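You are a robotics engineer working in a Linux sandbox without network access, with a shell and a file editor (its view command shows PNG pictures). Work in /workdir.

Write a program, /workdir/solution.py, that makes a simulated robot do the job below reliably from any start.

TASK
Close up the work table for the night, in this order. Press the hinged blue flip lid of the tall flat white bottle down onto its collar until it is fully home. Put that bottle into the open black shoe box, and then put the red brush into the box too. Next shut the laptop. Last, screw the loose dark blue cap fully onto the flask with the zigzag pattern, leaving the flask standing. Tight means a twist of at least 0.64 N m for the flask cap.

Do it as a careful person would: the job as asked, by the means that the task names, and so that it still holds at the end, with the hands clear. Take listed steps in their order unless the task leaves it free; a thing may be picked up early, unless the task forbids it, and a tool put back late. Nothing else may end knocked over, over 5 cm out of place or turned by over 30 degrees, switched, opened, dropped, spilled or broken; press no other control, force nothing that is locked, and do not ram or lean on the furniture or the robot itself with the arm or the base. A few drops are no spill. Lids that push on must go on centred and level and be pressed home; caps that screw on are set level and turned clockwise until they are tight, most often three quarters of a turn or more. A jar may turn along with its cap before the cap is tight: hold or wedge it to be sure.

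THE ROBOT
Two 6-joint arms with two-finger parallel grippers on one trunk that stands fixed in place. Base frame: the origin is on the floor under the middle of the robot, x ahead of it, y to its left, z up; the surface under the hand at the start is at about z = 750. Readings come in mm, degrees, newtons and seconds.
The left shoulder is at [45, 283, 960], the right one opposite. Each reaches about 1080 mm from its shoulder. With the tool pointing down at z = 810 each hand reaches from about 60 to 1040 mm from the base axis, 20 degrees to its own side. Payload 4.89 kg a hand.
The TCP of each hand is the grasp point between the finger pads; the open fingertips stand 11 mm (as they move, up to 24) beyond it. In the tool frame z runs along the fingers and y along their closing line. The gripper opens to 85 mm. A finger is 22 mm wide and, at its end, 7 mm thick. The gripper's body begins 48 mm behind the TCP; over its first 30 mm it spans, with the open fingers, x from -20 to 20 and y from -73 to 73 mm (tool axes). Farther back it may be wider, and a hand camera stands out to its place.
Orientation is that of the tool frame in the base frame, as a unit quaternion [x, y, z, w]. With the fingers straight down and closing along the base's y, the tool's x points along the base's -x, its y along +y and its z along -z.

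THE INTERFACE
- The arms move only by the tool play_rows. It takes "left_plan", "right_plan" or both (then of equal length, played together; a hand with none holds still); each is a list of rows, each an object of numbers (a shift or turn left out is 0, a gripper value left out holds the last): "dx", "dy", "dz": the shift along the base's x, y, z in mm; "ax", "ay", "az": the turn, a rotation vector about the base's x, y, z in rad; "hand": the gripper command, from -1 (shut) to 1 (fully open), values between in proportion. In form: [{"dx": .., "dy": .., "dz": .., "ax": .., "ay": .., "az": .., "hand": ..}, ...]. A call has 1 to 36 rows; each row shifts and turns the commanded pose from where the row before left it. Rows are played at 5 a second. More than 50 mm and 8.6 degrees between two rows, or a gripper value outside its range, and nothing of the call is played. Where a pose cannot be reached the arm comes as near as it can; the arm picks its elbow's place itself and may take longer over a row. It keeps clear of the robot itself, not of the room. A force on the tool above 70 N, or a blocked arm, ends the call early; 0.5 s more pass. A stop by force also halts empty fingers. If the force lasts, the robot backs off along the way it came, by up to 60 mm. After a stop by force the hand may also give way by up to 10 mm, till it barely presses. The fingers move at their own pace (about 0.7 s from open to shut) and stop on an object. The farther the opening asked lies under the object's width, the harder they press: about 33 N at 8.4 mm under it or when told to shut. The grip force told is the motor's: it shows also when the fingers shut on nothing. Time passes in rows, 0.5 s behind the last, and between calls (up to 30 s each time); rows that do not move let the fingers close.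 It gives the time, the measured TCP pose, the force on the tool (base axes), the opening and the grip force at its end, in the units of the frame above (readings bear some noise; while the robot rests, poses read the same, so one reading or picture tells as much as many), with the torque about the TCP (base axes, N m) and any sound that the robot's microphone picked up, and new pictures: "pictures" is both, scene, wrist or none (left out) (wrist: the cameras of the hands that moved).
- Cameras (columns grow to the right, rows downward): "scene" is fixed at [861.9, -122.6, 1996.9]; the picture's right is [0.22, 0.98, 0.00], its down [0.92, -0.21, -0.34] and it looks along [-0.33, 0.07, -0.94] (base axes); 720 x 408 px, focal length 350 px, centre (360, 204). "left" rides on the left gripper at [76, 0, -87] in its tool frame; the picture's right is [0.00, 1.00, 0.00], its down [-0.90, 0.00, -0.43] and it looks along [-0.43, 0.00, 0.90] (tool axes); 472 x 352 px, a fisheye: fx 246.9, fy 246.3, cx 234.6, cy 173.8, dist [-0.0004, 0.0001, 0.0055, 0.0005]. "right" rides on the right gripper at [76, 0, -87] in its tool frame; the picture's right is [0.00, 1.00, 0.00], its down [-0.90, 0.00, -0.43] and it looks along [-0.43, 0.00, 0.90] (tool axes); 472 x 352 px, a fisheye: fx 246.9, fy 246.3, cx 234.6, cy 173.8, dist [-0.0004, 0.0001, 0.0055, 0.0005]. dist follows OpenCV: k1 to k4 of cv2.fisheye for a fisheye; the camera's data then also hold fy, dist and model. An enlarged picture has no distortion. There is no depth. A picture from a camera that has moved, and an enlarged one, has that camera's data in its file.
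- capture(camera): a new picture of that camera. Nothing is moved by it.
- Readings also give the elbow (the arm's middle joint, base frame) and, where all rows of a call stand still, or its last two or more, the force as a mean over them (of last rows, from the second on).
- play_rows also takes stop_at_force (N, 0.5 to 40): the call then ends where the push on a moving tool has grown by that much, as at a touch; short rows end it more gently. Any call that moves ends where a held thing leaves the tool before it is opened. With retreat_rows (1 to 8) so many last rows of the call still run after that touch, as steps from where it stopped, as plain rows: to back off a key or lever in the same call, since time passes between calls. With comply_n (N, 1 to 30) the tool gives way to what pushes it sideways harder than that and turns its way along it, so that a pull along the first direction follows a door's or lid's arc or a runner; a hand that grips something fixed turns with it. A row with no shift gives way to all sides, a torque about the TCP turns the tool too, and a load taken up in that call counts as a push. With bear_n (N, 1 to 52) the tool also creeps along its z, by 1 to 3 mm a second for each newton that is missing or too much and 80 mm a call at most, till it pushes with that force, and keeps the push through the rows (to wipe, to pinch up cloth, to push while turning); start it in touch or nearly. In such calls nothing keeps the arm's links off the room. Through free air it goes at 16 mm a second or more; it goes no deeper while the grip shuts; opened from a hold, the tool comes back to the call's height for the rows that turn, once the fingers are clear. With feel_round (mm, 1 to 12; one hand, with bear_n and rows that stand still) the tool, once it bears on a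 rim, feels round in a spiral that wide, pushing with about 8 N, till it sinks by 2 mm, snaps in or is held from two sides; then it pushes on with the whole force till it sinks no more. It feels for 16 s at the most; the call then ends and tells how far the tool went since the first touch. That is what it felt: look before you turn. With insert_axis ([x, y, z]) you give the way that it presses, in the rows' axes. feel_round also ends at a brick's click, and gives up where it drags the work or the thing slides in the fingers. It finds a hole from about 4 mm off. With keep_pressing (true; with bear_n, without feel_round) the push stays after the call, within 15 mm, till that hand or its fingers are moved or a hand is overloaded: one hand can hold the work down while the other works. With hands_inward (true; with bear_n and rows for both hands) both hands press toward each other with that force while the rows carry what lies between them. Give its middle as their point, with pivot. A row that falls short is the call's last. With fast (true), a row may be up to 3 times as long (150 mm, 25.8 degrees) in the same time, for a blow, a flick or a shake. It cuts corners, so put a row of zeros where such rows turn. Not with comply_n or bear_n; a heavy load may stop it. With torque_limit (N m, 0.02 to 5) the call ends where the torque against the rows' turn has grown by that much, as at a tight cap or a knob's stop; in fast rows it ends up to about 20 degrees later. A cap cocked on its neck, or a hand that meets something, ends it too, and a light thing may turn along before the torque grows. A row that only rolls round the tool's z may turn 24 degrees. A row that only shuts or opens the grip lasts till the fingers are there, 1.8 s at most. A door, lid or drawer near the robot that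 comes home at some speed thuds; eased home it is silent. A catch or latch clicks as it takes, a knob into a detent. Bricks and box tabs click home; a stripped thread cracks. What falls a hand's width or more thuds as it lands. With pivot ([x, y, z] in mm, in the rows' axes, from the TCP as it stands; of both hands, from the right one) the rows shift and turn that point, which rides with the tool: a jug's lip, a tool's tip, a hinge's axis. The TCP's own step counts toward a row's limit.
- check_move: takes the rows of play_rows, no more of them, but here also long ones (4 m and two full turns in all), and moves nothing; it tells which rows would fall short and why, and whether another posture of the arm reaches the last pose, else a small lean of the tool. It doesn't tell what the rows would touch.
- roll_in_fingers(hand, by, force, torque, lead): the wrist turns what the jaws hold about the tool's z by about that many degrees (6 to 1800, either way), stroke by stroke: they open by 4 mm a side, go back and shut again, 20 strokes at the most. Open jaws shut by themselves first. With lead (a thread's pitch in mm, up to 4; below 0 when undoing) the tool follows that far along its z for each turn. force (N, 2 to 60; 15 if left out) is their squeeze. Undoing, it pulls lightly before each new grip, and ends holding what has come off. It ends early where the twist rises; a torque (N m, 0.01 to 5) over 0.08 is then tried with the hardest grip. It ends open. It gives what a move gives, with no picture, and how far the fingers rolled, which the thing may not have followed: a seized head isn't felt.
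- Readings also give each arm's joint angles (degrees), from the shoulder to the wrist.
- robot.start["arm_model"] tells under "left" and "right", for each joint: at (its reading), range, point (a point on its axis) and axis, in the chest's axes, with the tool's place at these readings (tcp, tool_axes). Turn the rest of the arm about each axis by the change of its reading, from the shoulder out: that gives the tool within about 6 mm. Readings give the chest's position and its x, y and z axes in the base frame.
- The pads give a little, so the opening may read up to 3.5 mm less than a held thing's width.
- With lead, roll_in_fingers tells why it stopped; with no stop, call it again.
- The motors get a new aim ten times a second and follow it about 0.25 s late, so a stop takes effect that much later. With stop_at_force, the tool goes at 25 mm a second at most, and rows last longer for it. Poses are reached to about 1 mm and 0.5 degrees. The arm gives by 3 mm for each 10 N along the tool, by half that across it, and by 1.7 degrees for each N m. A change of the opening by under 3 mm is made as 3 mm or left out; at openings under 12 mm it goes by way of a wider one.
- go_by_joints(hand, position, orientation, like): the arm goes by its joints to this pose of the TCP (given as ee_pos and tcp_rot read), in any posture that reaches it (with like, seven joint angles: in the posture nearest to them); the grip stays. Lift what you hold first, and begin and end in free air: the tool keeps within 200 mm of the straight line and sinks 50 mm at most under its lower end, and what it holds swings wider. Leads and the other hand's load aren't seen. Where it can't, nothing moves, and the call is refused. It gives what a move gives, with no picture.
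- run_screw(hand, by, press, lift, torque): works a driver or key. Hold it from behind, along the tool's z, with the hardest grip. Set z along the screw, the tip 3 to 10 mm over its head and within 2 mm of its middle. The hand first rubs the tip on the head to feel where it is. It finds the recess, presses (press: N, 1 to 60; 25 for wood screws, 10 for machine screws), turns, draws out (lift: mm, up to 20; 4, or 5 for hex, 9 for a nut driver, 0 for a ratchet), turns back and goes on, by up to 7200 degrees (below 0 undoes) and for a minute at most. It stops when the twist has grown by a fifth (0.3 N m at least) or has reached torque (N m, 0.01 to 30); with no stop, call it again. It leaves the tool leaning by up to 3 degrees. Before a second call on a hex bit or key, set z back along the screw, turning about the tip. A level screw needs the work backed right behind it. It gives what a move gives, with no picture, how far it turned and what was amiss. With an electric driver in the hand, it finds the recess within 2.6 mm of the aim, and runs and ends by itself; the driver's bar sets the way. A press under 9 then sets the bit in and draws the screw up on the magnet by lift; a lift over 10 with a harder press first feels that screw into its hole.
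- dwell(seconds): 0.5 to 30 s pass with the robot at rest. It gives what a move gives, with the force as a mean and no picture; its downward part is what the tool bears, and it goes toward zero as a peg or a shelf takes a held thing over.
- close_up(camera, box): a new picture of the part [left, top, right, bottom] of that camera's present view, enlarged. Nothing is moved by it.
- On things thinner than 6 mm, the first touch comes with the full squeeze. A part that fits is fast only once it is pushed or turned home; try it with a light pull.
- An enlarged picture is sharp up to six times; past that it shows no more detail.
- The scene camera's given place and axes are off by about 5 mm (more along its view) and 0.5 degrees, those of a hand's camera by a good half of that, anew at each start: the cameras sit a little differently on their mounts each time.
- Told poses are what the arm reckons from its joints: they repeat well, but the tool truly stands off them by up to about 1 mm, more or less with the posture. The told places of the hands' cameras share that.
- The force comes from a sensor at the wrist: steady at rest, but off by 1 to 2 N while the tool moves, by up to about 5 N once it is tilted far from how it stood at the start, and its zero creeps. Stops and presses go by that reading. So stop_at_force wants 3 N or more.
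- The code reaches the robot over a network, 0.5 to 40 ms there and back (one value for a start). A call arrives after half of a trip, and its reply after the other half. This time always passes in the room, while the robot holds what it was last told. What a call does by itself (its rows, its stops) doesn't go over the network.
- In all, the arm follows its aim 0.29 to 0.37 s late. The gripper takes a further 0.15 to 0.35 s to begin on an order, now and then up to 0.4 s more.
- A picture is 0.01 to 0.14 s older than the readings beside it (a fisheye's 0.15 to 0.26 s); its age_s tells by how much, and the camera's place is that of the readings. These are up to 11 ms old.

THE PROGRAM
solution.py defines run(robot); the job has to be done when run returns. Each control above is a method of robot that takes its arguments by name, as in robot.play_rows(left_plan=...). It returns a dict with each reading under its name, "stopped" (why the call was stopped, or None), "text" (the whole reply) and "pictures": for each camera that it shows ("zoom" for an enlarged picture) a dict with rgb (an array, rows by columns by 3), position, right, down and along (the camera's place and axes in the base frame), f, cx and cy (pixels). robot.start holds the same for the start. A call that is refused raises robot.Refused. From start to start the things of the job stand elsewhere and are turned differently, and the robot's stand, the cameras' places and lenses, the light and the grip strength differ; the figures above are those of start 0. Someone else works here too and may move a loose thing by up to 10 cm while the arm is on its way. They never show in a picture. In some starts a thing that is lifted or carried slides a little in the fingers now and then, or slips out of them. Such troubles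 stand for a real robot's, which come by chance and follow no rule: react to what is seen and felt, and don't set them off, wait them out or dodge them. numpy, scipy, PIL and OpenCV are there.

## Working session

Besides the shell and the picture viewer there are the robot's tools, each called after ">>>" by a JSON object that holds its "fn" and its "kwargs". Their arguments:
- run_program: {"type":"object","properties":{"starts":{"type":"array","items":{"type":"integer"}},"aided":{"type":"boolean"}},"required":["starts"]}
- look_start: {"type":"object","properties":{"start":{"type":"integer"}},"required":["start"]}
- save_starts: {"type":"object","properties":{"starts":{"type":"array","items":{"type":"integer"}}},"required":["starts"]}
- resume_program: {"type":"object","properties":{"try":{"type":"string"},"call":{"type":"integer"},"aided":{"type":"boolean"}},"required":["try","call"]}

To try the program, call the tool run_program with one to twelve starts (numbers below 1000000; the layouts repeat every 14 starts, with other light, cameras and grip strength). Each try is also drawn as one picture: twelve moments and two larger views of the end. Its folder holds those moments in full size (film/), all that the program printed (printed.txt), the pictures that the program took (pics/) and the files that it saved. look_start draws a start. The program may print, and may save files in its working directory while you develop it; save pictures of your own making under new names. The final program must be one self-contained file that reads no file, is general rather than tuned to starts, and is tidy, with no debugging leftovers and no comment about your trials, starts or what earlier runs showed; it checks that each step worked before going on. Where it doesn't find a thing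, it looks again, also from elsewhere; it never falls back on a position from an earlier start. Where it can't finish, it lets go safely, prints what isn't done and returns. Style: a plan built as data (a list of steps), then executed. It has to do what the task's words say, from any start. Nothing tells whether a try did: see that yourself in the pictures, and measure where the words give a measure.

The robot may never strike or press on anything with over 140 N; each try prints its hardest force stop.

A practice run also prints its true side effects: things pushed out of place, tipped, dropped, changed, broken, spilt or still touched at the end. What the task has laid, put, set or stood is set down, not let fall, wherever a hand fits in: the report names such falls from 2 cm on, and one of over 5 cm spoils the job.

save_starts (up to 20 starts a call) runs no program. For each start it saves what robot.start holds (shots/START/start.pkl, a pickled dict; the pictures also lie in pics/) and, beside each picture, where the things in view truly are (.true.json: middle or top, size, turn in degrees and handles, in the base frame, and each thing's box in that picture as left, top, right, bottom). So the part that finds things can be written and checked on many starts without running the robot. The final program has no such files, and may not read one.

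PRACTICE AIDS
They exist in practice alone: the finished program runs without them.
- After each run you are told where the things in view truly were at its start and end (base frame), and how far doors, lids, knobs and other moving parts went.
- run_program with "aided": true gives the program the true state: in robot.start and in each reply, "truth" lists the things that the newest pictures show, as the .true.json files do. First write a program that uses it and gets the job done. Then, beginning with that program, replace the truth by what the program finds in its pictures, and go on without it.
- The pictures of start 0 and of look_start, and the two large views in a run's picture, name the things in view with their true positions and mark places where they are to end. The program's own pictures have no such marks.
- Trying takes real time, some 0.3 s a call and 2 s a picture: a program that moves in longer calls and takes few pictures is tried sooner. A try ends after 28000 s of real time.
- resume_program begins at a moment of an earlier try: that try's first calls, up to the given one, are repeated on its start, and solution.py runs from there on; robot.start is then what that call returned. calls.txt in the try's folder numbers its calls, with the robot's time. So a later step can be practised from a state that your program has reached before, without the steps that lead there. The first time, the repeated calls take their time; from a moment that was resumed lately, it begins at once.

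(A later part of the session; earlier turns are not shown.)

```bash
cd /workdir; cat src/c_view.py src/e_bench.py
```

```text
# --------------------------------------------------------------------------- pictures

def ramp(value, low, high):
    return np.clip((value - low) / (high - low), 0, 1)


def ring(centre, radius, first=(1, 0, 0), second=(0, 1, 0), count=24):
    """Points of a circle in the plane of two directions."""
    angle = np.linspace(0, 2 * math.pi, count, endpoint=False)[:, None]
    return centre + radius * (np.cos(angle) * first + np.sin(angle) * second)


def grid(low, high, cell, z):
    """Points of a level grid, by rows of x and columns of y."""
    x, y = np.meshgrid(np.arange(low[0], high[0], cell), np.arange(low[1], high[1], cell), indexing="ij")
    return np.dstack([x, y, np.full_like(x, z)]).astype(float)


def depth_within(cells):
    """How far each cell of the work area lies inside a region of it."""
    return ndimage.distance_transform_edt(np.pad(cells, 1))[1:-1, 1:-1] * CELL


def looked_up(values, points):
    """A map of the work area at the places of points."""
    return ndimage.map_coordinates(values, np.moveaxis((points[..., :2] - WORK_AREA[0]) / CELL, -1, 0), order=0)


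class View:
    """One picture with its camera. Colours are scaled so that the table is white."""

    def __init__(self, picture, robot_balls):
        self.origin = np.array(picture["position"])
        self.axes = np.array([unit(picture[name]) for name in ("right", "down", "along")])
        self.focal = np.array([picture["f"], picture.get("fy", picture["f"])])
        self.centre = np.array([picture["cx"], picture["cy"]]) - 0.5
        self.fisheye = picture["dist"] if picture.get("model") == "fisheye" else None
        rgb = cv2.GaussianBlur(picture["rgb"].astype(np.float32), (0, 0), 0.7)
        self.seen = self.unhidden(rgb.shape[:2], robot_balls)
        self.rgb = rgb / self.white(rgb)
        self.grey = self.rgb.mean(axis=2)
        self.glare = (rgb.min(axis=2) > 215) & (rgb.max(axis=2) > 248)
        self.rgb[self.glare] = self.grey[self.glare, None]
        self.shares = {}

    def project(self, points):
        local = (points - self.origin) @ self.axes.T
        aside = np.maximum(np.hypot(local[..., 0], local[..., 1]), 1e-6)
        angle = np.minimum(np.arctan2(aside, local[..., 2]), 1.5)
        if self.fisheye is None:
            radius = np.tan(angle)
        else:
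            radius = angle * np.polyval([*self.fisheye[::-1], 1.0], angle * angle)
        return local[..., :2] * (radius / aside)[..., None] * self.focal + self.centre

    def sample(self, image, points):
        """An image of this view at the places of points in the room; zero outside."""
        pixels = self.project(points).astype(np.float32)
        values = cv2.remap(image, pixels.reshape(-1, pixels.shape[-2], 2), None, cv2.INTER_LINEAR)
        return values.reshape(pixels.shape[:-1] + image.shape[2:])

    def steepness(self, points):
        """The sine of the angle at which the view looks down on points."""
        rays = self.origin - points
        return np.maximum(rays[..., 2], 0) / np.linalg.norm(rays, axis=-1)

    def unhidden(self, size, balls):
        """Where the picture shows neither the robot nor the rim of the lens."""
        seen = np.ones(size, np.uint8)
        if self.fisheye is not None:
            rows, columns = np.indices(size)
            seen[np.hypot(columns - self.centre[0], rows - self.centre[1]) > 1.04 * self.focal[0]] = 0
        for *middle, radius in balls:
            toward, distance = unit(middle - self.origin), np.linalg.norm(middle - self.origin)
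            if distance > 1.5 * radius and toward @ self.axes[2] > 0.3:
                first = unit(cross(toward, self.axes[1]))
                outline = self.project(ring(middle, 1.1 * radius + 1, first, cross(toward, first), 12))
                cv2.fillConvexPoly(seen, cv2.convexHull(outline.round().astype(np.int32)), 0)
        return seen.astype(np.float32)

    def white(self, rgb):
        """The usual colour of the bright, plain parts of the picture."""
        colours = rgb[self.seen > 0][::7]
        plain = colours[np.ptp(colours, axis=1) < 0.22 * colours.max(axis=1)]
        plain = plain if len(plain) > 200 else colours
        level = plain.mean(axis=1)
        low, high = np.percentile(level, [65, 90])
        return np.maximum(np.median(plain[(level >= low) & (level <= high)], axis=0), 20)

    def share(self, colour):
        """How much each pixel looks like a colour, from 0 to 1."""
        if colour not in self.shares:
            self.shares[colour] = colour(self).astype(np.float32)
        return self.shares[colour]


def blue(view):
    r, g, b = np.moveaxis(view.rgb, 2, 0)
    return np.maximum(ramp(b - r, 0.13, 0.27), ramp((b - r) / (b + 0.1), 0.3, 0.5)) * ramp(g - r, -0.01, 0.03)


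def navy(view):
    r, g, b = np.moveaxis(view.rgb, 2, 0)
    return ramp((b - np.maximum(r, g)) / (b + 0.1), 0.07, 0.15) * ramp(np.abs(g - r), 0.09, 0.05) * ramp(view.grey, 0.85, 0.65)


def red(view):
    r, g, b = np.moveaxis(view.rgb, 2, 0)
    return ramp((r - g) / (r + 0.1), 0.15, 0.35) * ramp(g - b, 0.06, 0.02)


def pink(view):
    r, g, b = np.moveaxis(view.rgb, 2, 0)
    return ramp((r - g) / (r + 0.1), 0.07, 0.15) * ramp(np.abs(g - b), 0.09, 0.05)


def brown(view):
    r, g, b = np.moveaxis(view.rgb, 2, 0)
    return ramp((r - b) / (r + 0.08), 0.14, 0.24) * ramp((g - b) / (g + 0.08), 0.06, 0.12)


def dark(view):
    return ramp(view.grey, 0.62, 0.38) * ramp(np.ptp(view.rgb, axis=2), 0.14, 0.08)


def black(view):
    return ramp(view.grey, 0.42, 0.2) * ramp(np.ptp(view.rgb, axis=2), 0.12, 0.06)


def inky(view):
    return np.maximum(navy(view), ramp(view.grey, 0.62, 0.38))


def not_black(view):
    return ramp(view.grey, 0.16, 0.3)


def pale(view):
    return ramp(view.grey, 0.3, 0.55) * ramp(np.ptp(view.rgb, axis=2) / (view.grey + 0.1), 0.35, 0.2)


def milky(view):
    """The bottle's white and its print, both a shade bluer than the table."""
    _, g, b = np.moveaxis(view.rgb, 2, 0)
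    return np.maximum(ramp((b - g) / (view.grey + 0.1), 0.01, 0.03) * not_black(view), view.glare)


def bare(view):
    """Wide, even stretches of the table's own colour; glare counts for little."""
    level = np.log(view.grey + 0.1)
    detail = np.abs(cv2.GaussianBlur(level, (0, 0), 1.0) - cv2.GaussianBlur(level, (0, 0), 2.5))
    r, g, b = np.moveaxis(cv2.GaussianBlur(view.rgb, (0, 0), 1.5) / (view.grey[..., None] + 0.1), 2, 0)
    plain = (detail < 0.016) & (b - g < 0.018) & (np.maximum(r, g) - b < 0.07) & (view.grey > 0.5) & (view.seen > 0)
    plain = cv2.morphologyEx(plain.astype(np.uint8), cv2.MORPH_OPEN, cv2.getStructuringElement(cv2.MORPH_ELLIPSE, (11, 11)))
    _, labels, sizes, _ = cv2.connectedComponentsWithStats(plain)
    wide = plain * (sizes[:, cv2.CC_STAT_AREA] > 500)[labels]
    return cv2.dilate(wide, np.ones((3, 3), np.uint8)) * np.where(view.glare, 0.3, 1.0)


def edges(view, points):
    """The edges that a view shows on a level grid, as complex numbers whose angle is twice their direction."""
    slope = np.gradient(view.sample(np.log(view.grey + 0.1), points))
    slope = slope[0] + 1j * slope[1]
    return slope ** 2 / (np.abs(slope) ** 2 + 0.04 ** 2)


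def heights(views):
    """Two height maps of the work area: up to where no two views see bare table through it, and where they also agree in colour."""
    outline = np.full(grid(*WORK_AREA, CELL, TABLE).shape[:2], TABLE)
    tops = outline.copy()
    for z in np.arange(TABLE + 15, TABLE + 190, 12):
        points = grid(*WORK_AREA, CELL, z)
        filled = (sum(view.sample(view.share(bare), points) for view in views) < 1.5) & (outline > z - 46)
        outline[filled] = z
        points = points[filled]
        if len(points):
            colours = np.array([view.sample(view.rgb, points) for view in views])
            trust = np.array([view.sample(view.seen, points) * view.steepness(points) ** 2 for view in views])
            alike = np.abs(colours[:, None] - colours).max(axis=3) < 0.16
            filled[filled] = (alike * trust).sum(axis=1).max(axis=0) > 0.75 * trust.sum(axis=0)
            tops[ndimage.binary_opening(filled, np.ones((2, 2)))] = z
    return outline, tops


class Window:
    """The part of a view round a point, straightened, for comparing with a model's outline."""

    def __init__(self, view, centre, radius, size=180):
        self.view, self.size = view, size
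        along = unit(centre - view.origin)
        right = unit(cross(view.axes[1], along))
        self.axes = np.array([right, cross(along, right), along])
        self.scale = np.linalg.norm(centre - view.origin) * (size - 1) / (2 * radius)
        span = np.linspace(-radius, radius, size)
        self.points = centre + span[None, :, None] * self.axes[0] + span[:, None, None] * self.axes[1]
        self.seen = view.sample(view.seen, self.points)
        self.votes = {}

    def match(self, pieces, colours):
        """Per colour of some convex pieces (points, colour; later ones in front): votes, visible and whole area."""
        labels = np.zeros((self.size, self.size), np.uint8)
        for points, colour in pieces:
            local = (points - self.view.origin) @ self.axes.T
            pixels = local[:, :2] / np.maximum(local[:, 2:], 10) * self.scale + (self.size - 1) / 2
            cv2.fillConvexPoly(labels, cv2.convexHull((16 * pixels).round().astype(np.int32)), colours.index(colour) + 1, 8, 4)
        totals = []
        for label, colour in enumerate(colours, 1):
            if colour not in self.votes:
                vote = self.view.sample(2 * self.view.share(colour) - 1, self.points) * self.seen
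                self.votes[colour] = cv2.merge([vote, self.seen, np.ones_like(vote)])
            mask = cv2.compare(labels, label, cv2.CMP_EQ)
            totals.append(np.array(cv2.mean(self.votes[colour], mask)[:3]) * cv2.countNonZero(mask))
        return np.array(totals)


def climb(score, start, steps):
    """Parameters near `start` with the highest score."""
    best = np.array(start, float)
    for scale in (1.0, 0.4):
        simplex = np.vstack([np.zeros(len(steps)), np.eye(len(steps)) * scale]) - scale / 3
        found = optimize.minimize(lambda u, origin=best: -score(origin + u * steps), simplex[0], method="Nelder-Mead",
                                  options={"initial_simplex": simplex, "xatol": 0.03, "fatol": math.inf, "maxfev": 160})
        best = best + found.x * steps
    return best


# --------------------------------------------------------------------------- looking and moving about

class Rack:
    """The drying rack by the table's right edge: a leaning pink leg, and a towel that overhangs the table."""

    LEAN = np.array([-0.02, 0.05, 1.0])

    def __init__(self):
        self.foot = np.array([490, -630, TABLE])  # until it is seen, as near as it can stand to the arm

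    def find(self, views):
        feet = grid((380, -850), (700, -560), 6, TABLE)
        legs = [feet + height * self.LEAN for height in range(0, 400, 50)]
        votes = sum(view.sample(view.share(pink) * view.seen, points) for view in views for points in legs)
        if votes.max() > 6:
            self.foot = feet[votes > 0.85 * votes.max()].mean(axis=0)

    def posts(self):
        top = self.foot + 900 * UP
        return np.vstack([[*(top + [-10, 25, 0]), 35], row_of_posts(top + [230, 105, 0], top + [650, 105, 0], 45)])


class Bowl:
    """The wash bowl next to the brush, whose shiny sides do not show in a height map; it is found by its round rim."""

    RIM, RADIUS = TABLE + 96, 112

    def __init__(self):
        self.middle = None

    def find(self, views, cell=3):
        points = grid(*WORK_AREA, cell, self.RIM)
        trust = [view.sample(view.seen, points) * view.steepness(points) ** 4 for view in views]
        seen = sum(weight * edges(view, points) for weight, view in zip(trust, views)) / (sum(trust) + 0.05)
        reach = self.RADIUS // cell + 3
        offsets = grid((-reach, -reach), (reach + 1, reach + 1), 1, 0) @ [cell, cell * 1j, 0]
        rim = np.exp(-((np.abs(offsets) - self.RADIUS) / 2) ** 2 + 2j * np.angle(offsets))
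        votes = (cv2.filter2D(seen.real, -1, rim.real) + cv2.filter2D(seen.imag, -1, rim.imag)) / np.abs(rim).sum()
        if votes.max() > 0.4:
            self.middle = points.reshape(-1, 3)[votes.argmax()]

    def posts(self):
        return np.zeros((0, 4)) if self.middle is None else np.array([[*self.middle, self.RADIUS + 1]])


class Bench:
    """What is known of the table, with the looks that keep it up to date and the moves that rely on it."""

    SURVEY = [(400, 400), (400, 130), (640, 130), (770, 130), (610, 350)]  # places of the left hand, mirrored for the right

    def __init__(self, robot):
        self.rig = Rig(robot)
        self.arms = self.rig.arms
        self.things = [Box(), Bottle(), Brush(), Laptop(), Flask(), Cap()]
        self.box, self.bottle, self.brush, self.laptop, self.flask, self.cap = self.things
        self.fallen = FallenBottle(self.bottle)
        unknown = grid((400, WORK_AREA[0][1]), WORK_AREA[1], 80, TABLE + 260).reshape(-1, 3)
        self.clutter = np.column_stack([unknown, np.full(len(unknown), 60)])
        self.rack, self.bowl = Rack(), Bowl()
        self.overview, self.accounted = [], None  # the last survey's views, and the known things' posts at that time
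        self.inland, self.spare = None, None  # how far each cell of the work area lies from the table's edge, and from the clutter

    def obstacles(self, *without):
        """Posts of the known things that stand on and by the table, and posts of the clutter."""
        skipped = [*without, *(arm.held for arm in self.arms if arm.grasp is not None)]
        known = [thing.posts() for thing in (*self.things, self.fallen) if thing.place is not None and thing not in skipped]
        return np.vstack([self.rack.posts(), self.bowl.posts(), *known]), self.clutter

    def on_table_or_box(self, points):
        return (looked_up(self.inland, points) > 20) | (self.box.place is not None and self.box.beyond(points) < 0)

    def go(self, arm, goal, step=40.0):
        """Take a hand to a pose through free air; the other arm steps aside unless it holds something."""
        if arm.other.held is None:
            self.park(arm.other)
        self.travel(arm, goal, step)

    def travel(self, arm, goal, step=40.0):
        poses = arm.find_route(goal, self.obstacles())
        if poses is None:
            raise Failed(f"the {arm.name} arm has no free way")
        if not arm.follow(poses, step):
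            raise Failed(f"the {arm.name} arm was stopped on its way")

    def park(self, arm):
        if np.linalg.norm(arm.pose[0] - arm.parking[0]) > 20:
            self.travel(arm, arm.parking)

    def picture(self, arm):
        self.rig.call("dwell", seconds=0.5)
        picture = self.rig.call("capture", camera=arm.name)["pictures"][arm.name]
        return View(picture, np.vstack([each.body() for each in self.arms]))

    def close_up(self, arm, view, point, radius):
        """An enlarged, unmasked picture of what lies round a point of the hand's present view."""
        half = view.focal[0] * radius / np.linalg.norm(point - view.origin)
        middle = np.clip(view.project(point), half, np.array(view.seen.shape[::-1]) - half)
        box = [int(edge) for edge in (*(middle - half), *(middle + half))]
        picture = self.rig.call("close_up", camera=arm.name, box=box)["pictures"]["zoom"]
        return View(picture, [])

    def survey(self, things, shift=0):
        """Look over the whole table with both hands; find the things and map the clutter. Returns those not seen."""
        views = []
        for arm in sorted(self.arms, key=lambda arm: np.linalg.norm(arm.pose[0] - arm.parking[0]), reverse=True):
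            if arm.held is None:
                for x, y in self.SURVEY:
                    pose = np.array([x - shift, (y - shift) * arm.outward, TABLE + 410]), pointing(-shift / 2 * arm.outward)
                    if arm.room([pose], self.obstacles(), WIDEST, other=arm.other.resting()).min() > MARGIN:
                        self.go(arm, pose)
                        arm.open(WIDEST)
                        views.append(self.picture(arm))
        outline, tops = heights(views)
        table = np.zeros(tops.shape, np.uint8)
        cv2.fillConvexPoly(table, cv2.convexHull(cv2.findNonZero(ndimage.binary_opening(outline == TABLE, iterations=6).astype(np.uint8))), 1)
        self.inland = depth_within(table)
        self.rack.find(views)
        self.bowl.find(views)
        missing = [thing for thing in things if not thing.find(views, self.on_table_or_box)]
        self.overview, self.accounted = views, self.obstacles()[0]
        self.clutter = self.clutter_of(outline, tops)
        points = grid(*WORK_AREA, CELL, TABLE)
        covered = sum(view.sample(view.share(bare), points) for view in views) < 1.5
        covered[covered] = (cdist(points[covered][:, :2], self.accounted[:, :2]) > self.accounted[:, 3] + 20).all(axis=1)
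        self.spare = depth_within(table & ~ndimage.binary_opening(covered, np.ones((2, 2))))
        return missing

    def clutter_of(self, outline, tops):
        """Posts for whatever two height maps show on the table besides the known things."""
        tops = ndimage.maximum_filter(np.where(tops > TABLE + 90, outline, tops), 2)
        cells = (tops > TABLE + 30) & (self.inland > 25) & (np.indices(tops.shape) % 2 == 0).all(axis=0)
        posts = np.column_stack([grid(*WORK_AREA, CELL, TABLE)[cells][:, :2], tops[cells], np.where(tops[cells] > TABLE + 140, 14, 7)])
        known = np.vstack([self.accounted, self.obstacles()[0]])
        reach = known[:, 3] + np.where(known[:, 2] > TABLE + 60, 30, 14)
        posts = posts[(cdist(posts[:, :2], known[:, :2]) > reach).all(axis=1)]
        return posts if self.box.place is None else posts[self.box.beyond(posts) > 50]

    def refine_clutter(self, thing, views):
        """Map the clutter round a thing anew, with close views added."""
        self.bowl.find(self.overview + views)
        old, new = self.clutter, self.clutter_of(*heights(self.overview + views))
        far, near = (cdist(posts[:, :2], [thing.place[:2]])[:, 0] for posts in (old, new))
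        self.clutter = np.vstack([old[far > 130], new[near <= 130]])

    def viewpoints(self, arm, thing, hidden):
        """Up to three poses, turned well apart, from which a hand's camera sees the thing, freely or partly hidden."""
        middle, poses = thing.middle(thing.place), []
        obstacles, screens = self.obstacles(), self.obstacles(thing)[0]
        other = arm.other.resting()
        for side in thing.vantages(arm.bearing(middle)):
            for yaw, lean, farther in side:
                rot = pointing(yaw, lean)
                eye = middle - (thing.distance + farther) * rot @ unit([-0.25, 0, 1])
                sight = np.column_stack([np.linspace(eye, middle + 30 * unit(eye - middle), 16), np.full(16, 12)])
                pose = eye - rot @ arm.camera, rot
                free = arm.reaches([pose], 14) and arm.room([pose], obstacles, WIDEST, other=other).min() >= MARGIN
                if free and (hidden or gap_to_posts(sight, screens) > 0):
                    poses.append(pose)
                    break
        poses = [poses[k] for k in sorted({0, len(poses) // 2, len(poses) - 1})] if poses else []
        return poses[::-1] if poses and np.trace(poses[-1][1].T @ arm.pose[1]) > np.trace(poses[0][1].T @ arm.pose[1]) else poses

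    def views_of(self, thing):
        """Pictures of a thing's place from close by, taken with the nearer hand that has room there."""
        idle = sorted((arm for arm in self.arms if arm.held is None), key=lambda arm: apart(arm.model.base, thing.place))
        views = []
        for hidden, arm in itertools.product((False, True), idle):
            for pose in self.viewpoints(arm, thing, hidden):
                self.go(arm, pose)
                arm.open(WIDEST)
                views.append(self.picture(arm))
            if views:
                break
        return views

    def look_at(self, thing):
        """Find the thing anew from close by; if it is not there, look over the table for it."""
        for attempt in range(5):
            views, was = self.views_of(thing), thing.position
            found = bool(views) and thing.find(views)
            if found and apart(was, thing.place) < 40 and any(thing.still_there(view) for view in views[-1:]):
                return views
            if not found and attempt:
                self.survey([thing], 25 * (attempt - 1))
        thing.lost = True
        raise Failed(f"the {thing.name} cannot be seen clearly")

    def confirm(self, arm, thing, tolerance=11.0):
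        """Make sure, just before a touch, that the thing is where it was seen."""
        view = self.picture(arm)
        if thing.shown_by(view) and not thing.still_there(view, tolerance):
            thing.find([view])
            raise Failed(f"the {thing.name} is no longer where it was")

    def rating(self, arm, poses, opening, *without, load=None, other=None):
        """How much room a hand has in these poses; minus infinity if it would touch something."""
        obstacles = self.obstacles(*without)[0], self.clutter[self.clutter[:, 2] > TABLE + 75]
        known, clutter = arm.room(poses, obstacles, opening, load, arm.other.resting() if other is None else other)
        if known < 3 or clutter < 0:
            return -math.inf
        slack = min(arm.model.slack(arm.model.solve(*pose)) for pose in poses)
        stretch = max(apart(poses[0][0], arm.model.base) - 650, 0)
        tried = sum(any(alike(pose, shunned) for pose in poses) for shunned in arm.shunned)
        free = min(2 * known, MARGIN) + min(3 * clutter - 2 * MARGIN, MARGIN) + 0.1 * min(known, clutter)
        return free + 0.2 * min(slack, 30) - 0.04 * stretch - 60 * tried


def best(choices, what):
    """The choice with the highest rating, of (rating, ...) tuples."""
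    choice = max(choices, key=lambda each: each[0], default=(-math.inf,))
    if choice[0] == -math.inf:
        raise Failed(f"there is no room to {what}")
    return choice[1:]
```

```bash
cd /workdir; cat src/d_things.py
```

```text
# --------------------------------------------------------------------------- the things of the job

def block(origin, axes, *spans):
    """Corners of a block that spans (from, to) along each of three directions."""
    return origin + np.array(list(itertools.product(*spans)), float) @ np.array(axes)


def row_of_posts(start, end, radius):
    """Posts from one top point to another."""
    count = int(apart(start, end) / radius) + 2
    return np.column_stack([np.linspace(start, end, count), np.full(count, radius)])


class Thing:
    """A thing with a model; `place` holds x, y and whatever else the model needs."""

    name = ""
    colours = {}  # the model's colours with their weights; it is spotted by a level patch of the first
    level, patch, round_patch = TABLE, (0, 0), False
    extent, steps, tries = 0, (), 2  # radius of the model; first steps of a fit, and how many guesses it follows up
    enough = 0.4
    distance, standoff = 0, 85  # from where it is best looked at, and from where the hand feels its way to it

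    def __init__(self):
        self.place, self.lost = None, False

    @property
    def position(self):
        return at(self.place, self.level)

    def guesses(self, x, y, yaw):
        """Places to start a fit from, given where the coloured patch lies."""
        return [(x, y)]

    def pieces(self, place, eye):
        """The coloured convex pieces that show the thing from a viewpoint."""
        raise NotImplementedError

    def middle(self, place):
        return at(place, self.level)

    def vantages(self, bearing):
        """Per side from which it may be looked at: (yaw, lean, further distance) of the camera, in order of preference."""
        slants = (0, 0), (0, 80), (-12, 80), (20, 0), (20, 80), (35, 80)
        return [[(bearing + turned, *slant) for slant in slants] for turned in range(-120, 121, 30)]

    def posts(self):
        """The thing as an obstacle."""
        raise NotImplementedError

    def template(self, yaw, cell):
        """Weights that favour the colour inside the patch and not round it."""
        length, width = self.patch
        rim = 0.15 * width + 8
        reach = math.ceil((math.hypot(length, width) / 2 + rim) / cell)
        offsets = grid((-reach, -reach), (reach + 1, reach + 1), 1, 0) * cell
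        along, across = np.abs(offsets @ heading(yaw)), np.abs(offsets @ heading(yaw + 90))
        beyond = np.hypot(along, across) - length / 2 if self.round_patch else np.maximum(along - length / 2, across - width / 2)
        inside, outside = beyond < -1, (beyond > 3) & (beyond < rim)
        return (inside / inside.sum() - 0.8 * outside / outside.sum()).astype(np.float32)

    def spots(self, views, low, high, region, count=3):
        """The likeliest (score, x, y, yaw) of the coloured patch, from all views laid over each other at its height."""
        cell = min(8.0, self.patch[1] / 10)
        margin = self.patch[0]
        points = grid(np.subtract(low, margin), np.add(high, margin), cell, self.level)
        total, weight = np.zeros(points.shape[:2], np.float32), np.full(points.shape[:2], 0.05, np.float32)
        for view in views:
            trust = view.sample(view.seen, points) * view.steepness(points) ** 4
            total += trust * view.sample(view.share(next(iter(self.colours))), points)
            weight += trust
        yaws = [0] if self.round_patch else range(0, 180, 6)
        scores = np.array([cv2.filter2D(total / weight, -1, self.template(yaw, cell)) for yaw in yaws])
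        inside = region(points) if region else ((points[..., :2] >= low) & (points[..., :2] <= high)).all(axis=2)
        best = np.where(inside, scores.max(axis=0), 0)
        found = []
        while len(found) < count and best.max() > 0.25:
            index = np.unravel_index(best.argmax(), best.shape)
            found.append((best.max(), *points[index][:2], yaws[scores[(slice(None), *index)].argmax()]))
            best[np.linalg.norm(points - points[index], axis=2) < self.patch[1]] = 0
        return found

    def fit(self, views, guesses):
        """The best place near some guesses, with how well it matches (up to 1)."""
        middle = np.mean([self.middle(guess) for guess in guesses], axis=0)
        facing = [view for view in views if view.sample(view.seen, ring(middle, self.extent / 3)).mean() > 0.3]
        nearest = sorted(facing or views, key=lambda view: apart(view.origin, middle) + 0.3 * view.origin[2])
        windows = [Window(view, middle, self.extent) for view in nearest[:8]]

        def score(place):
            """Colours that the table has too can only count against a place."""
            votes, visible, _ = sum(self.match(window, place) for window in windows).T
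            return (votes - visible * [colour in (pale, not_black) for colour in self.colours]) @ list(self.colours.values())

        def quality(totals):
            telling = [(votes, visible, whole) for (votes, visible, whole), colour in zip(totals, self.colours) if colour is not inky]
            return min((votes / max(visible, 0.6 * whole) for votes, visible, whole in telling if whole > 0.08 * totals[0][2]), default=0.0)

        starts = sorted(guesses, key=score)[-self.tries:]
        place = max((climb(score, start, self.steps) for start in starts), key=score)
        matches = sorted((self.match(window, place) for window in windows), key=quality)
        return place, quality(sum(matches[(len(matches) - 1) // 2:]))  # other things may hide it in some of the views

    def match(self, window, place):
        return window.match(self.pieces(place, window.view.origin), list(self.colours))

    def find(self, views, region=None):
        """Update the place from the views, within a region or else near the last place; True if it was seen."""
        low, high = WORK_AREA if region else (self.place[:2] - 170, self.place[:2] + 170)
        fits = [(score, *self.fit(views, self.guesses(*spot))) for score, *spot in self.spots(views, low, high, region)]
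        _, place, self.quality = max(fits, key=lambda fit: fit[0] * fit[2], default=(0, None, 0.0))
        if self.quality >= self.enough:
            self.move_to(place)
        return self.quality >= self.enough

    def move_to(self, place):
        self.place = np.array(place, float)

    def shown_by(self, view):
        """Whether the view would show most of the thing, past the robot's own parts."""
        _, visible, whole = self.match(Window(view, self.middle(self.place), self.extent), self.place)[0]
        return visible > 0.6 * whole

    def still_there(self, view, tolerance=11.0):
        place, self.quality = self.fit([view], [self.place])
        moved, sight = at(place[:2] - self.place[:2], 0), self.position - view.origin
        doubt = 1 - np.clip(1.5 * view.steepness(self.position), 0.25, 1)  # a flat view tells little of the distance
        moved -= doubt * unit(at(sight, 0)) * (moved @ unit(at(sight, 0)))
        return self.quality >= 0.5 * self.enough and np.linalg.norm(moved) < tolerance


class Portable(Thing):
    """A thing that a hand carries. Its frame stands on the table, turned with it."""

    opening, widths = WIDEST, (0, 0)  # of the jaws before the grip, and least and most in it
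    floor, backs_out = TABLE, False  # whether it is lifted along the fingers rather than straight up
    patience, off_middle = 8, 40  # the rating given up to save a second carry; its usual place in the box
    top_spots, press = (), 0  # where (along, aside, height) and how hard fingertips may press to slide it over the table
    slide, least_lift = 20, 12  # how far it can slide down in the fingers and still be held; how far it is lifted at first

    @property
    def release(self):
        """The opening of the jaws that lets it go."""
        return min(self.widths[1] + 12, WIDEST)

    def frame(self, place=None):
        place = self.place if place is None else place
        return at(place, self.floor), turn(UP, place[2] if len(place) > 2 else 0)

    def put_at(self, place):
        self.place = np.array([*place, *self.place[len(place):]])

    def grasps(self):
        """Poses of the hand in the thing's frame, each with a bonus."""
        raise NotImplementedError

    def balls(self):
        """The thing's bulk in its frame."""
        raise NotImplementedError

    def posts(self):
        balls = placed(self.balls(), self.frame())
        return balls + np.outer(balls[:, 3], [0, 0, 1, 0])


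class Bottle(Portable):
    """Place: x, y, the direction in which the lid shuts, the lid's angle."""

    name, colours = "bottle", {blue: 1}
    level, patch, round_patch = TABLE + 205, (40, 40), True
    extent, steps, distance = 65, (4, 4, 15, 20), 200
    opening, widths, standoff, slide = WIDEST, (30, 52), 115, 56
    patience, off_middle = 35, 106
    SHUT = 40  # pictures do not tell smaller angles from a shut lid
    BODY = [(0, y, z, 23) for y in (-18, 0, 18) for z in (15, 55, 95, 135)] + [(0, 0, 165, 25), (0, 0, 198, 21)]

    def guesses(self, x, y, yaw):
        return [(x, y, facing, lid) for facing in range(0, 360, 20) for lid in (110, 50)] + [(x, y, 0, 0)]

    def on_lid(self, place, angle, out, above):
        """A point of the lid at an angle: `out` from the hinge along it and `above` its inner face."""
        forward, lifted = heading(place[2]), turn(heading(place[2] - 90), angle)
        return at(place, self.level + 2) - 19.6 * forward + lifted @ (out * forward + above * UP)

    def pieces(self, place, eye):
        collar = np.vstack([ring(at(place, z), 19.6) for z in (self.level - 12.5, self.level)])
        angle = max(place[3], 0)
        along = unit(self.on_lid(place, angle, 1, 0) - self.on_lid(place, angle, 0, 0))
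        lid = np.vstack([ring(self.on_lid(place, angle, 19.6, above), 19.6, along, heading(place[2] + 90)) for above in (-1.5, 8)])
        return [(collar, blue), (lid, blue)]

    def move_to(self, place):
        shut = place[3] < self.SHUT and self.place is not None  # a shut lid does not show which way the bottle faces
        super().move_to([*place[:2], self.place[2], 0] if shut else place)

    def grasps(self):
        """Across the flat faces: best slantwise on the body, where a slide does no harm, else from above."""
        found = [(-30, (180 * UP, pointing(yaw))) for yaw in (90, -90)]
        for yaw, lean in itertools.product((90, -90), (45, 58, -45, -58)):
            found.append((-0.15 * abs(lean) + 7 - 3 * (lean > 0), (136 * UP - math.copysign(6, lean) * heading(yaw), pointing(yaw, lean))))
        return found

    def balls(self):
        lid = self.on_lid(np.zeros(3), max(self.place[3], 0), 20, -10) - TABLE * UP
        return np.array([*self.BODY, (*lid, 24)])

    def berths(self, box):
        """Places in the box: across either end."""
        return [(*(box.position + along * heading(box.place[2]))[:2], box.place[2] + way) for along in (-112, -100, 100, 112) for way in (0, 180)]


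class FallenBottle(Portable):
    """The bottle on one of its flat faces; it is set down upright. Place: x and y of its middle, the direction of its lid."""

    name, colours = "fallen bottle", {blue: 1, milky: 1}
    level, patch, round_patch = TABLE + 30, (36, 36), True
    extent, steps, distance = 215, (4, 4, 3), 280
    enough = 0.25
    widths, slide, least_lift = (70, 83), 40, 115
    top_spots, press = [(-15, 0, 46), (-50, 0, 46), (20, 0, 46)], 13

    def __init__(self, upright):
        super().__init__()
        self.upright = upright

    def guesses(self, x, y, yaw):
        return [(*(np.array([x, y, 0]) - 101 * heading(way))[:2], way) for way in range(0, 360, 10)]

    def lying(self, place):
        return at(place, TABLE + 23) - 100 * heading(place[2]), turn(UP, place[2]) @ turn([0, 1, 0], 90)

    def frame(self, place=None):
        return self.lying(self.place) if place is None else super().frame(place)

    def put_at(self, place):
        self.place, self.upright.place = None, np.array([*place, 0])

    def pieces(self, place, eye):
        body = np.vstack([ring(np.array([0, y, z]), 22) for y in (-17, 17) for z in (2, 138)] + [ring(191 * UP, 17.5)])
        collar = np.vstack([ring(z * UP, 17.5) for z in (194, 212)])
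        origin, axes = self.lying(place)
        pieces = [(origin + body[body[:, 0] < 3] @ axes.T, milky), (origin + collar @ axes.T, blue)]
        return pieces if (eye - origin) @ axes[:, 2] > 192 else pieces[::-1]

    def grasps(self):
        """Across the whole width by the middle of its weight, slantwise so that the hand can also hold it upright."""
        return [(-0.1 * lean, (np.array([1.5, 0, 98]), rot)) for lean in (55, 68) for rot in (pointing(0, lean), pointing(180, -lean))]

    def balls(self):
        return np.array(Bottle.BODY, float)


class Box(Thing):
    """Place: x, y, the direction of its length."""

    name, colours = "box", {brown: 1}
    level, patch = TABLE + 116, (305, 185)
    extent, steps, distance = 230, (6, 6, 3), 380
    home = None  # its place before a fall of the bottle, until it is back there

    def guesses(self, x, y, yaw):
        return [(x, y, yaw)]

    def pieces(self, place, eye):
        axes = heading(place[2]), heading(place[2] + 90), UP
        return [(block(at(place, self.level), axes, (-152, 152), (-92, 92), (0,)), brown)]

    def posts(self):
        axes = heading(self.place[2]), heading(self.place[2] + 90), UP
        corners = block(self.position, axes, (-157, 157), (-97, 97), (0,))[[0, 1, 3, 2, 0]]
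        return np.vstack([row_of_posts(a, b, 5) for a, b in zip(corners, corners[1:])])

    def beyond(self, points, place=None):
        """How far points lie outside the box's walls, seen from above."""
        place = self.place if place is None else place
        offsets = np.abs((points[..., :2] - place[:2]) @ turn(UP, place[2])[:2, :2])
        return (offsets - np.array(self.patch) / 2).max(axis=-1)


class Brush(Portable):
    """Place: x and y of the middle of its length, the direction of its head."""

    name, colours = "brush", {red: 1, dark: 0.7}
    level, patch = TABLE + 38, (80, 36)
    extent, steps, distance = 120, (4, 4, 4), 340
    opening, widths, standoff, backs_out = 54, (30, 44), 100, True
    top_spots, press = [*itertools.product((32, 55, 80), (0, -9, 9), (39,)), (10, 0, 35)], 5

    def guesses(self, x, y, yaw):
        return [(*(np.array([x, y, 0]) - 54 * heading(way))[:2], way) for way in (yaw, yaw + 180)]

    def pieces(self, place, eye):
        origin, axes = at(place, TABLE), (heading(place[2]), heading(place[2] + 90), UP)
        handle = np.vstack([block(origin, axes, (-4,), (-9, 9), (22, 32)), block(origin, axes, (-55,), (-8, 8), (10, 20))])
        return [(handle, dark), (block(origin, axes, (-3, 22), (-10, 10), (26, 34)), red),
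                (block(origin, axes, (20, 95), (-17.5, 17.5), (27, 37)), red)]

    def grasps(self):
        found = []
        for along, lean, yaw in itertools.product((45, 65, 84), (0, 13, 22, 31), (0, 180)):
            bonus = -0.1 * lean - 0.08 * (along - 45)
            found.append((bonus, (np.array([along, 0, 36.0]), turn([0, 1, 0], lean) @ pointing(yaw))))
        return found

    def balls(self):
        head = [(x, 0, 21, 19) for x in (35, 56, 77)]
        return np.array(head + [(x, 0, 30 + 0.22 * x, 11) for x in range(-86, 20, 20)], float)

    def berths(self, box):
        """Places in the box: along its length."""
        return [(*(box.position + along * heading(box.place[2]))[:2], box.place[2] + way)
                for along in (-47, -39, -30, -15, 15, 30, 39, 47) for way in (0, 180)]


class Laptop(Thing):
    """Place: x and y of the middle of its hinge, the direction in which the lid shuts, the lid's angle."""

    name, colours = "laptop", {dark: 1, pale: 0.3}
    level, patch = TABLE + 16, (312, 217)
    extent, steps, tries, distance = 300, (8, 8, 3, 8), 6, 450
    OPEN = 112

    def guesses(self, x, y, yaw):
        ways = [way for way in (yaw - 90, yaw + 90) if self.place is None or abs(wrap(way - self.place[2])) < 90]
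        return [(*(np.array([x, y, 0]) - 108 * heading(way))[:2], way, lid) for way in ways for lid in (110, 55, 0)]

    def middle(self, place):
        return at(place, self.level + 40) + 60 * heading(place[2])

    def vantages(self, bearing):
        """From behind, where an open lid shows its dark back; the lit screen looks too much like the table."""
        return [[(self.place[2] + turned, *slant) for slant in ((32, 60), (24, 60), (40, 0))] for turned in range(-45, 46, 15)]

    def lid_axes(self, place, angle):
        """Directions along the lid, along the hinge and out of the lid's back."""
        lifted = turn(heading(place[2] - 90), angle)
        return lifted @ heading(place[2]), heading(place[2] + 90), lifted @ UP

    def pieces(self, place, eye):
        hinge, lid = at(place, self.level), self.lid_axes(place, max(place[3], 0))
        screen = [(block(hinge, lid, (25, 205), (-147, 147), (0,)), pale)] if (eye - hinge) @ lid[2] < -40 else []
        return [(block(hinge, self.lid_axes(place, 0), (-4, 213), (-155, 155), (-12, -2)), dark),
                (block(hinge, lid, (0, 215), (-155, 155), (0, 4)), dark)] + screen

    def posts(self):
        rows = []
        for angle, out in itertools.product((0, self.place[3]), range(10, 215, 28)):
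            along, across, _ = self.lid_axes(self.place, max(angle, 0))
            rows.append(row_of_posts(*(self.position + 10 * UP + out * along + side * across for side in (-148, 148)), 14))
        return np.vstack(rows)


class Flask(Thing):
    """Place: x, y."""

    name, colours = "flask", {black: 1, not_black: 0.3}
    level, patch, round_patch = TABLE + 200, (58, 58), True
    extent, steps, distance, standoff = 90, (4, 4), 260, 130
    enough = 0.5
    opening, widths = WIDEST, (68, 78)
    MOUTH = 30.9

    def pieces(self, place, eye):
        body = np.vstack([ring(at(place, self.level - 90), 35), ring(at(place, self.level), 41)])
        return [(body, not_black), (ring(at(place, self.level), 29.5), black)]

    def posts(self):
        return np.array([[*self.position, 38]])

    def mouth(self, view):
        """The middle of the mouth, from the inner edge of its bright rim in one enlarged view; None if unclear."""
        centre, radii = self.position, np.arange(20, 41, 0.1)
        spokes = ring(np.zeros(3), 1, count=90)
        for _ in range(2):
            grey = view.sample(view.grey, centre + spokes[:, None] * radii[:, None])
            rise = ndimage.gaussian_filter1d(np.log(grey + 0.25), 3, axis=1, order=1)
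            peaks = (rise == ndimage.maximum_filter1d(rise, 15, axis=1)) & (rise > 0.5 * rise.max(axis=1, keepdims=True))
            edge = centre + spokes * radii[peaks.argmax(axis=1), None]
            circle = optimize.least_squares(lambda c, edge=edge: np.hypot(*(edge[:, :2] - c[:2]).T) - c[2],
                                            [*centre[:2], self.MOUTH], loss="cauchy", f_scale=0.3)
            centre = at(circle.x, self.level)
        if (np.abs(circle.fun) < 0.5).mean() < 0.6 or abs(circle.x[2] - self.MOUTH) > 2.5:
            return None
        return view.origin + (centre - view.origin) * self.MOUTH / circle.x[2]


class Cap(Portable):
    """Place: x, y."""

    name, colours = "cap", {navy: 1, inky: 0.5}
    level, patch, round_patch = TABLE + 23, (66, 66), True
    extent, steps, distance = 60, (4, 4), 260
    opening, widths = WIDEST, (60, 70)
    turned = 0.0  # degrees by which it has been screwed on

    def pieces(self, place, eye):
        bottom, top = (ring(at(place, z), 32.5) for z in (self.floor + 1, self.level - 1))
        return [(np.vstack([bottom, top]), inky), (top, navy)]

    def rest_on(self, place, floor):
        self.place, self.floor, self.level, self.turned = np.array(place[:2]), floor, floor + 23, 0.0

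    def grasps(self):
        return [(0, (21.5 * UP, pointing(yaw))) for yaw in range(0, 360, 30)]

    def balls(self):
        return np.column_stack([ring(11.5 * UP, 22, count=8), np.full(8, 12)])
```

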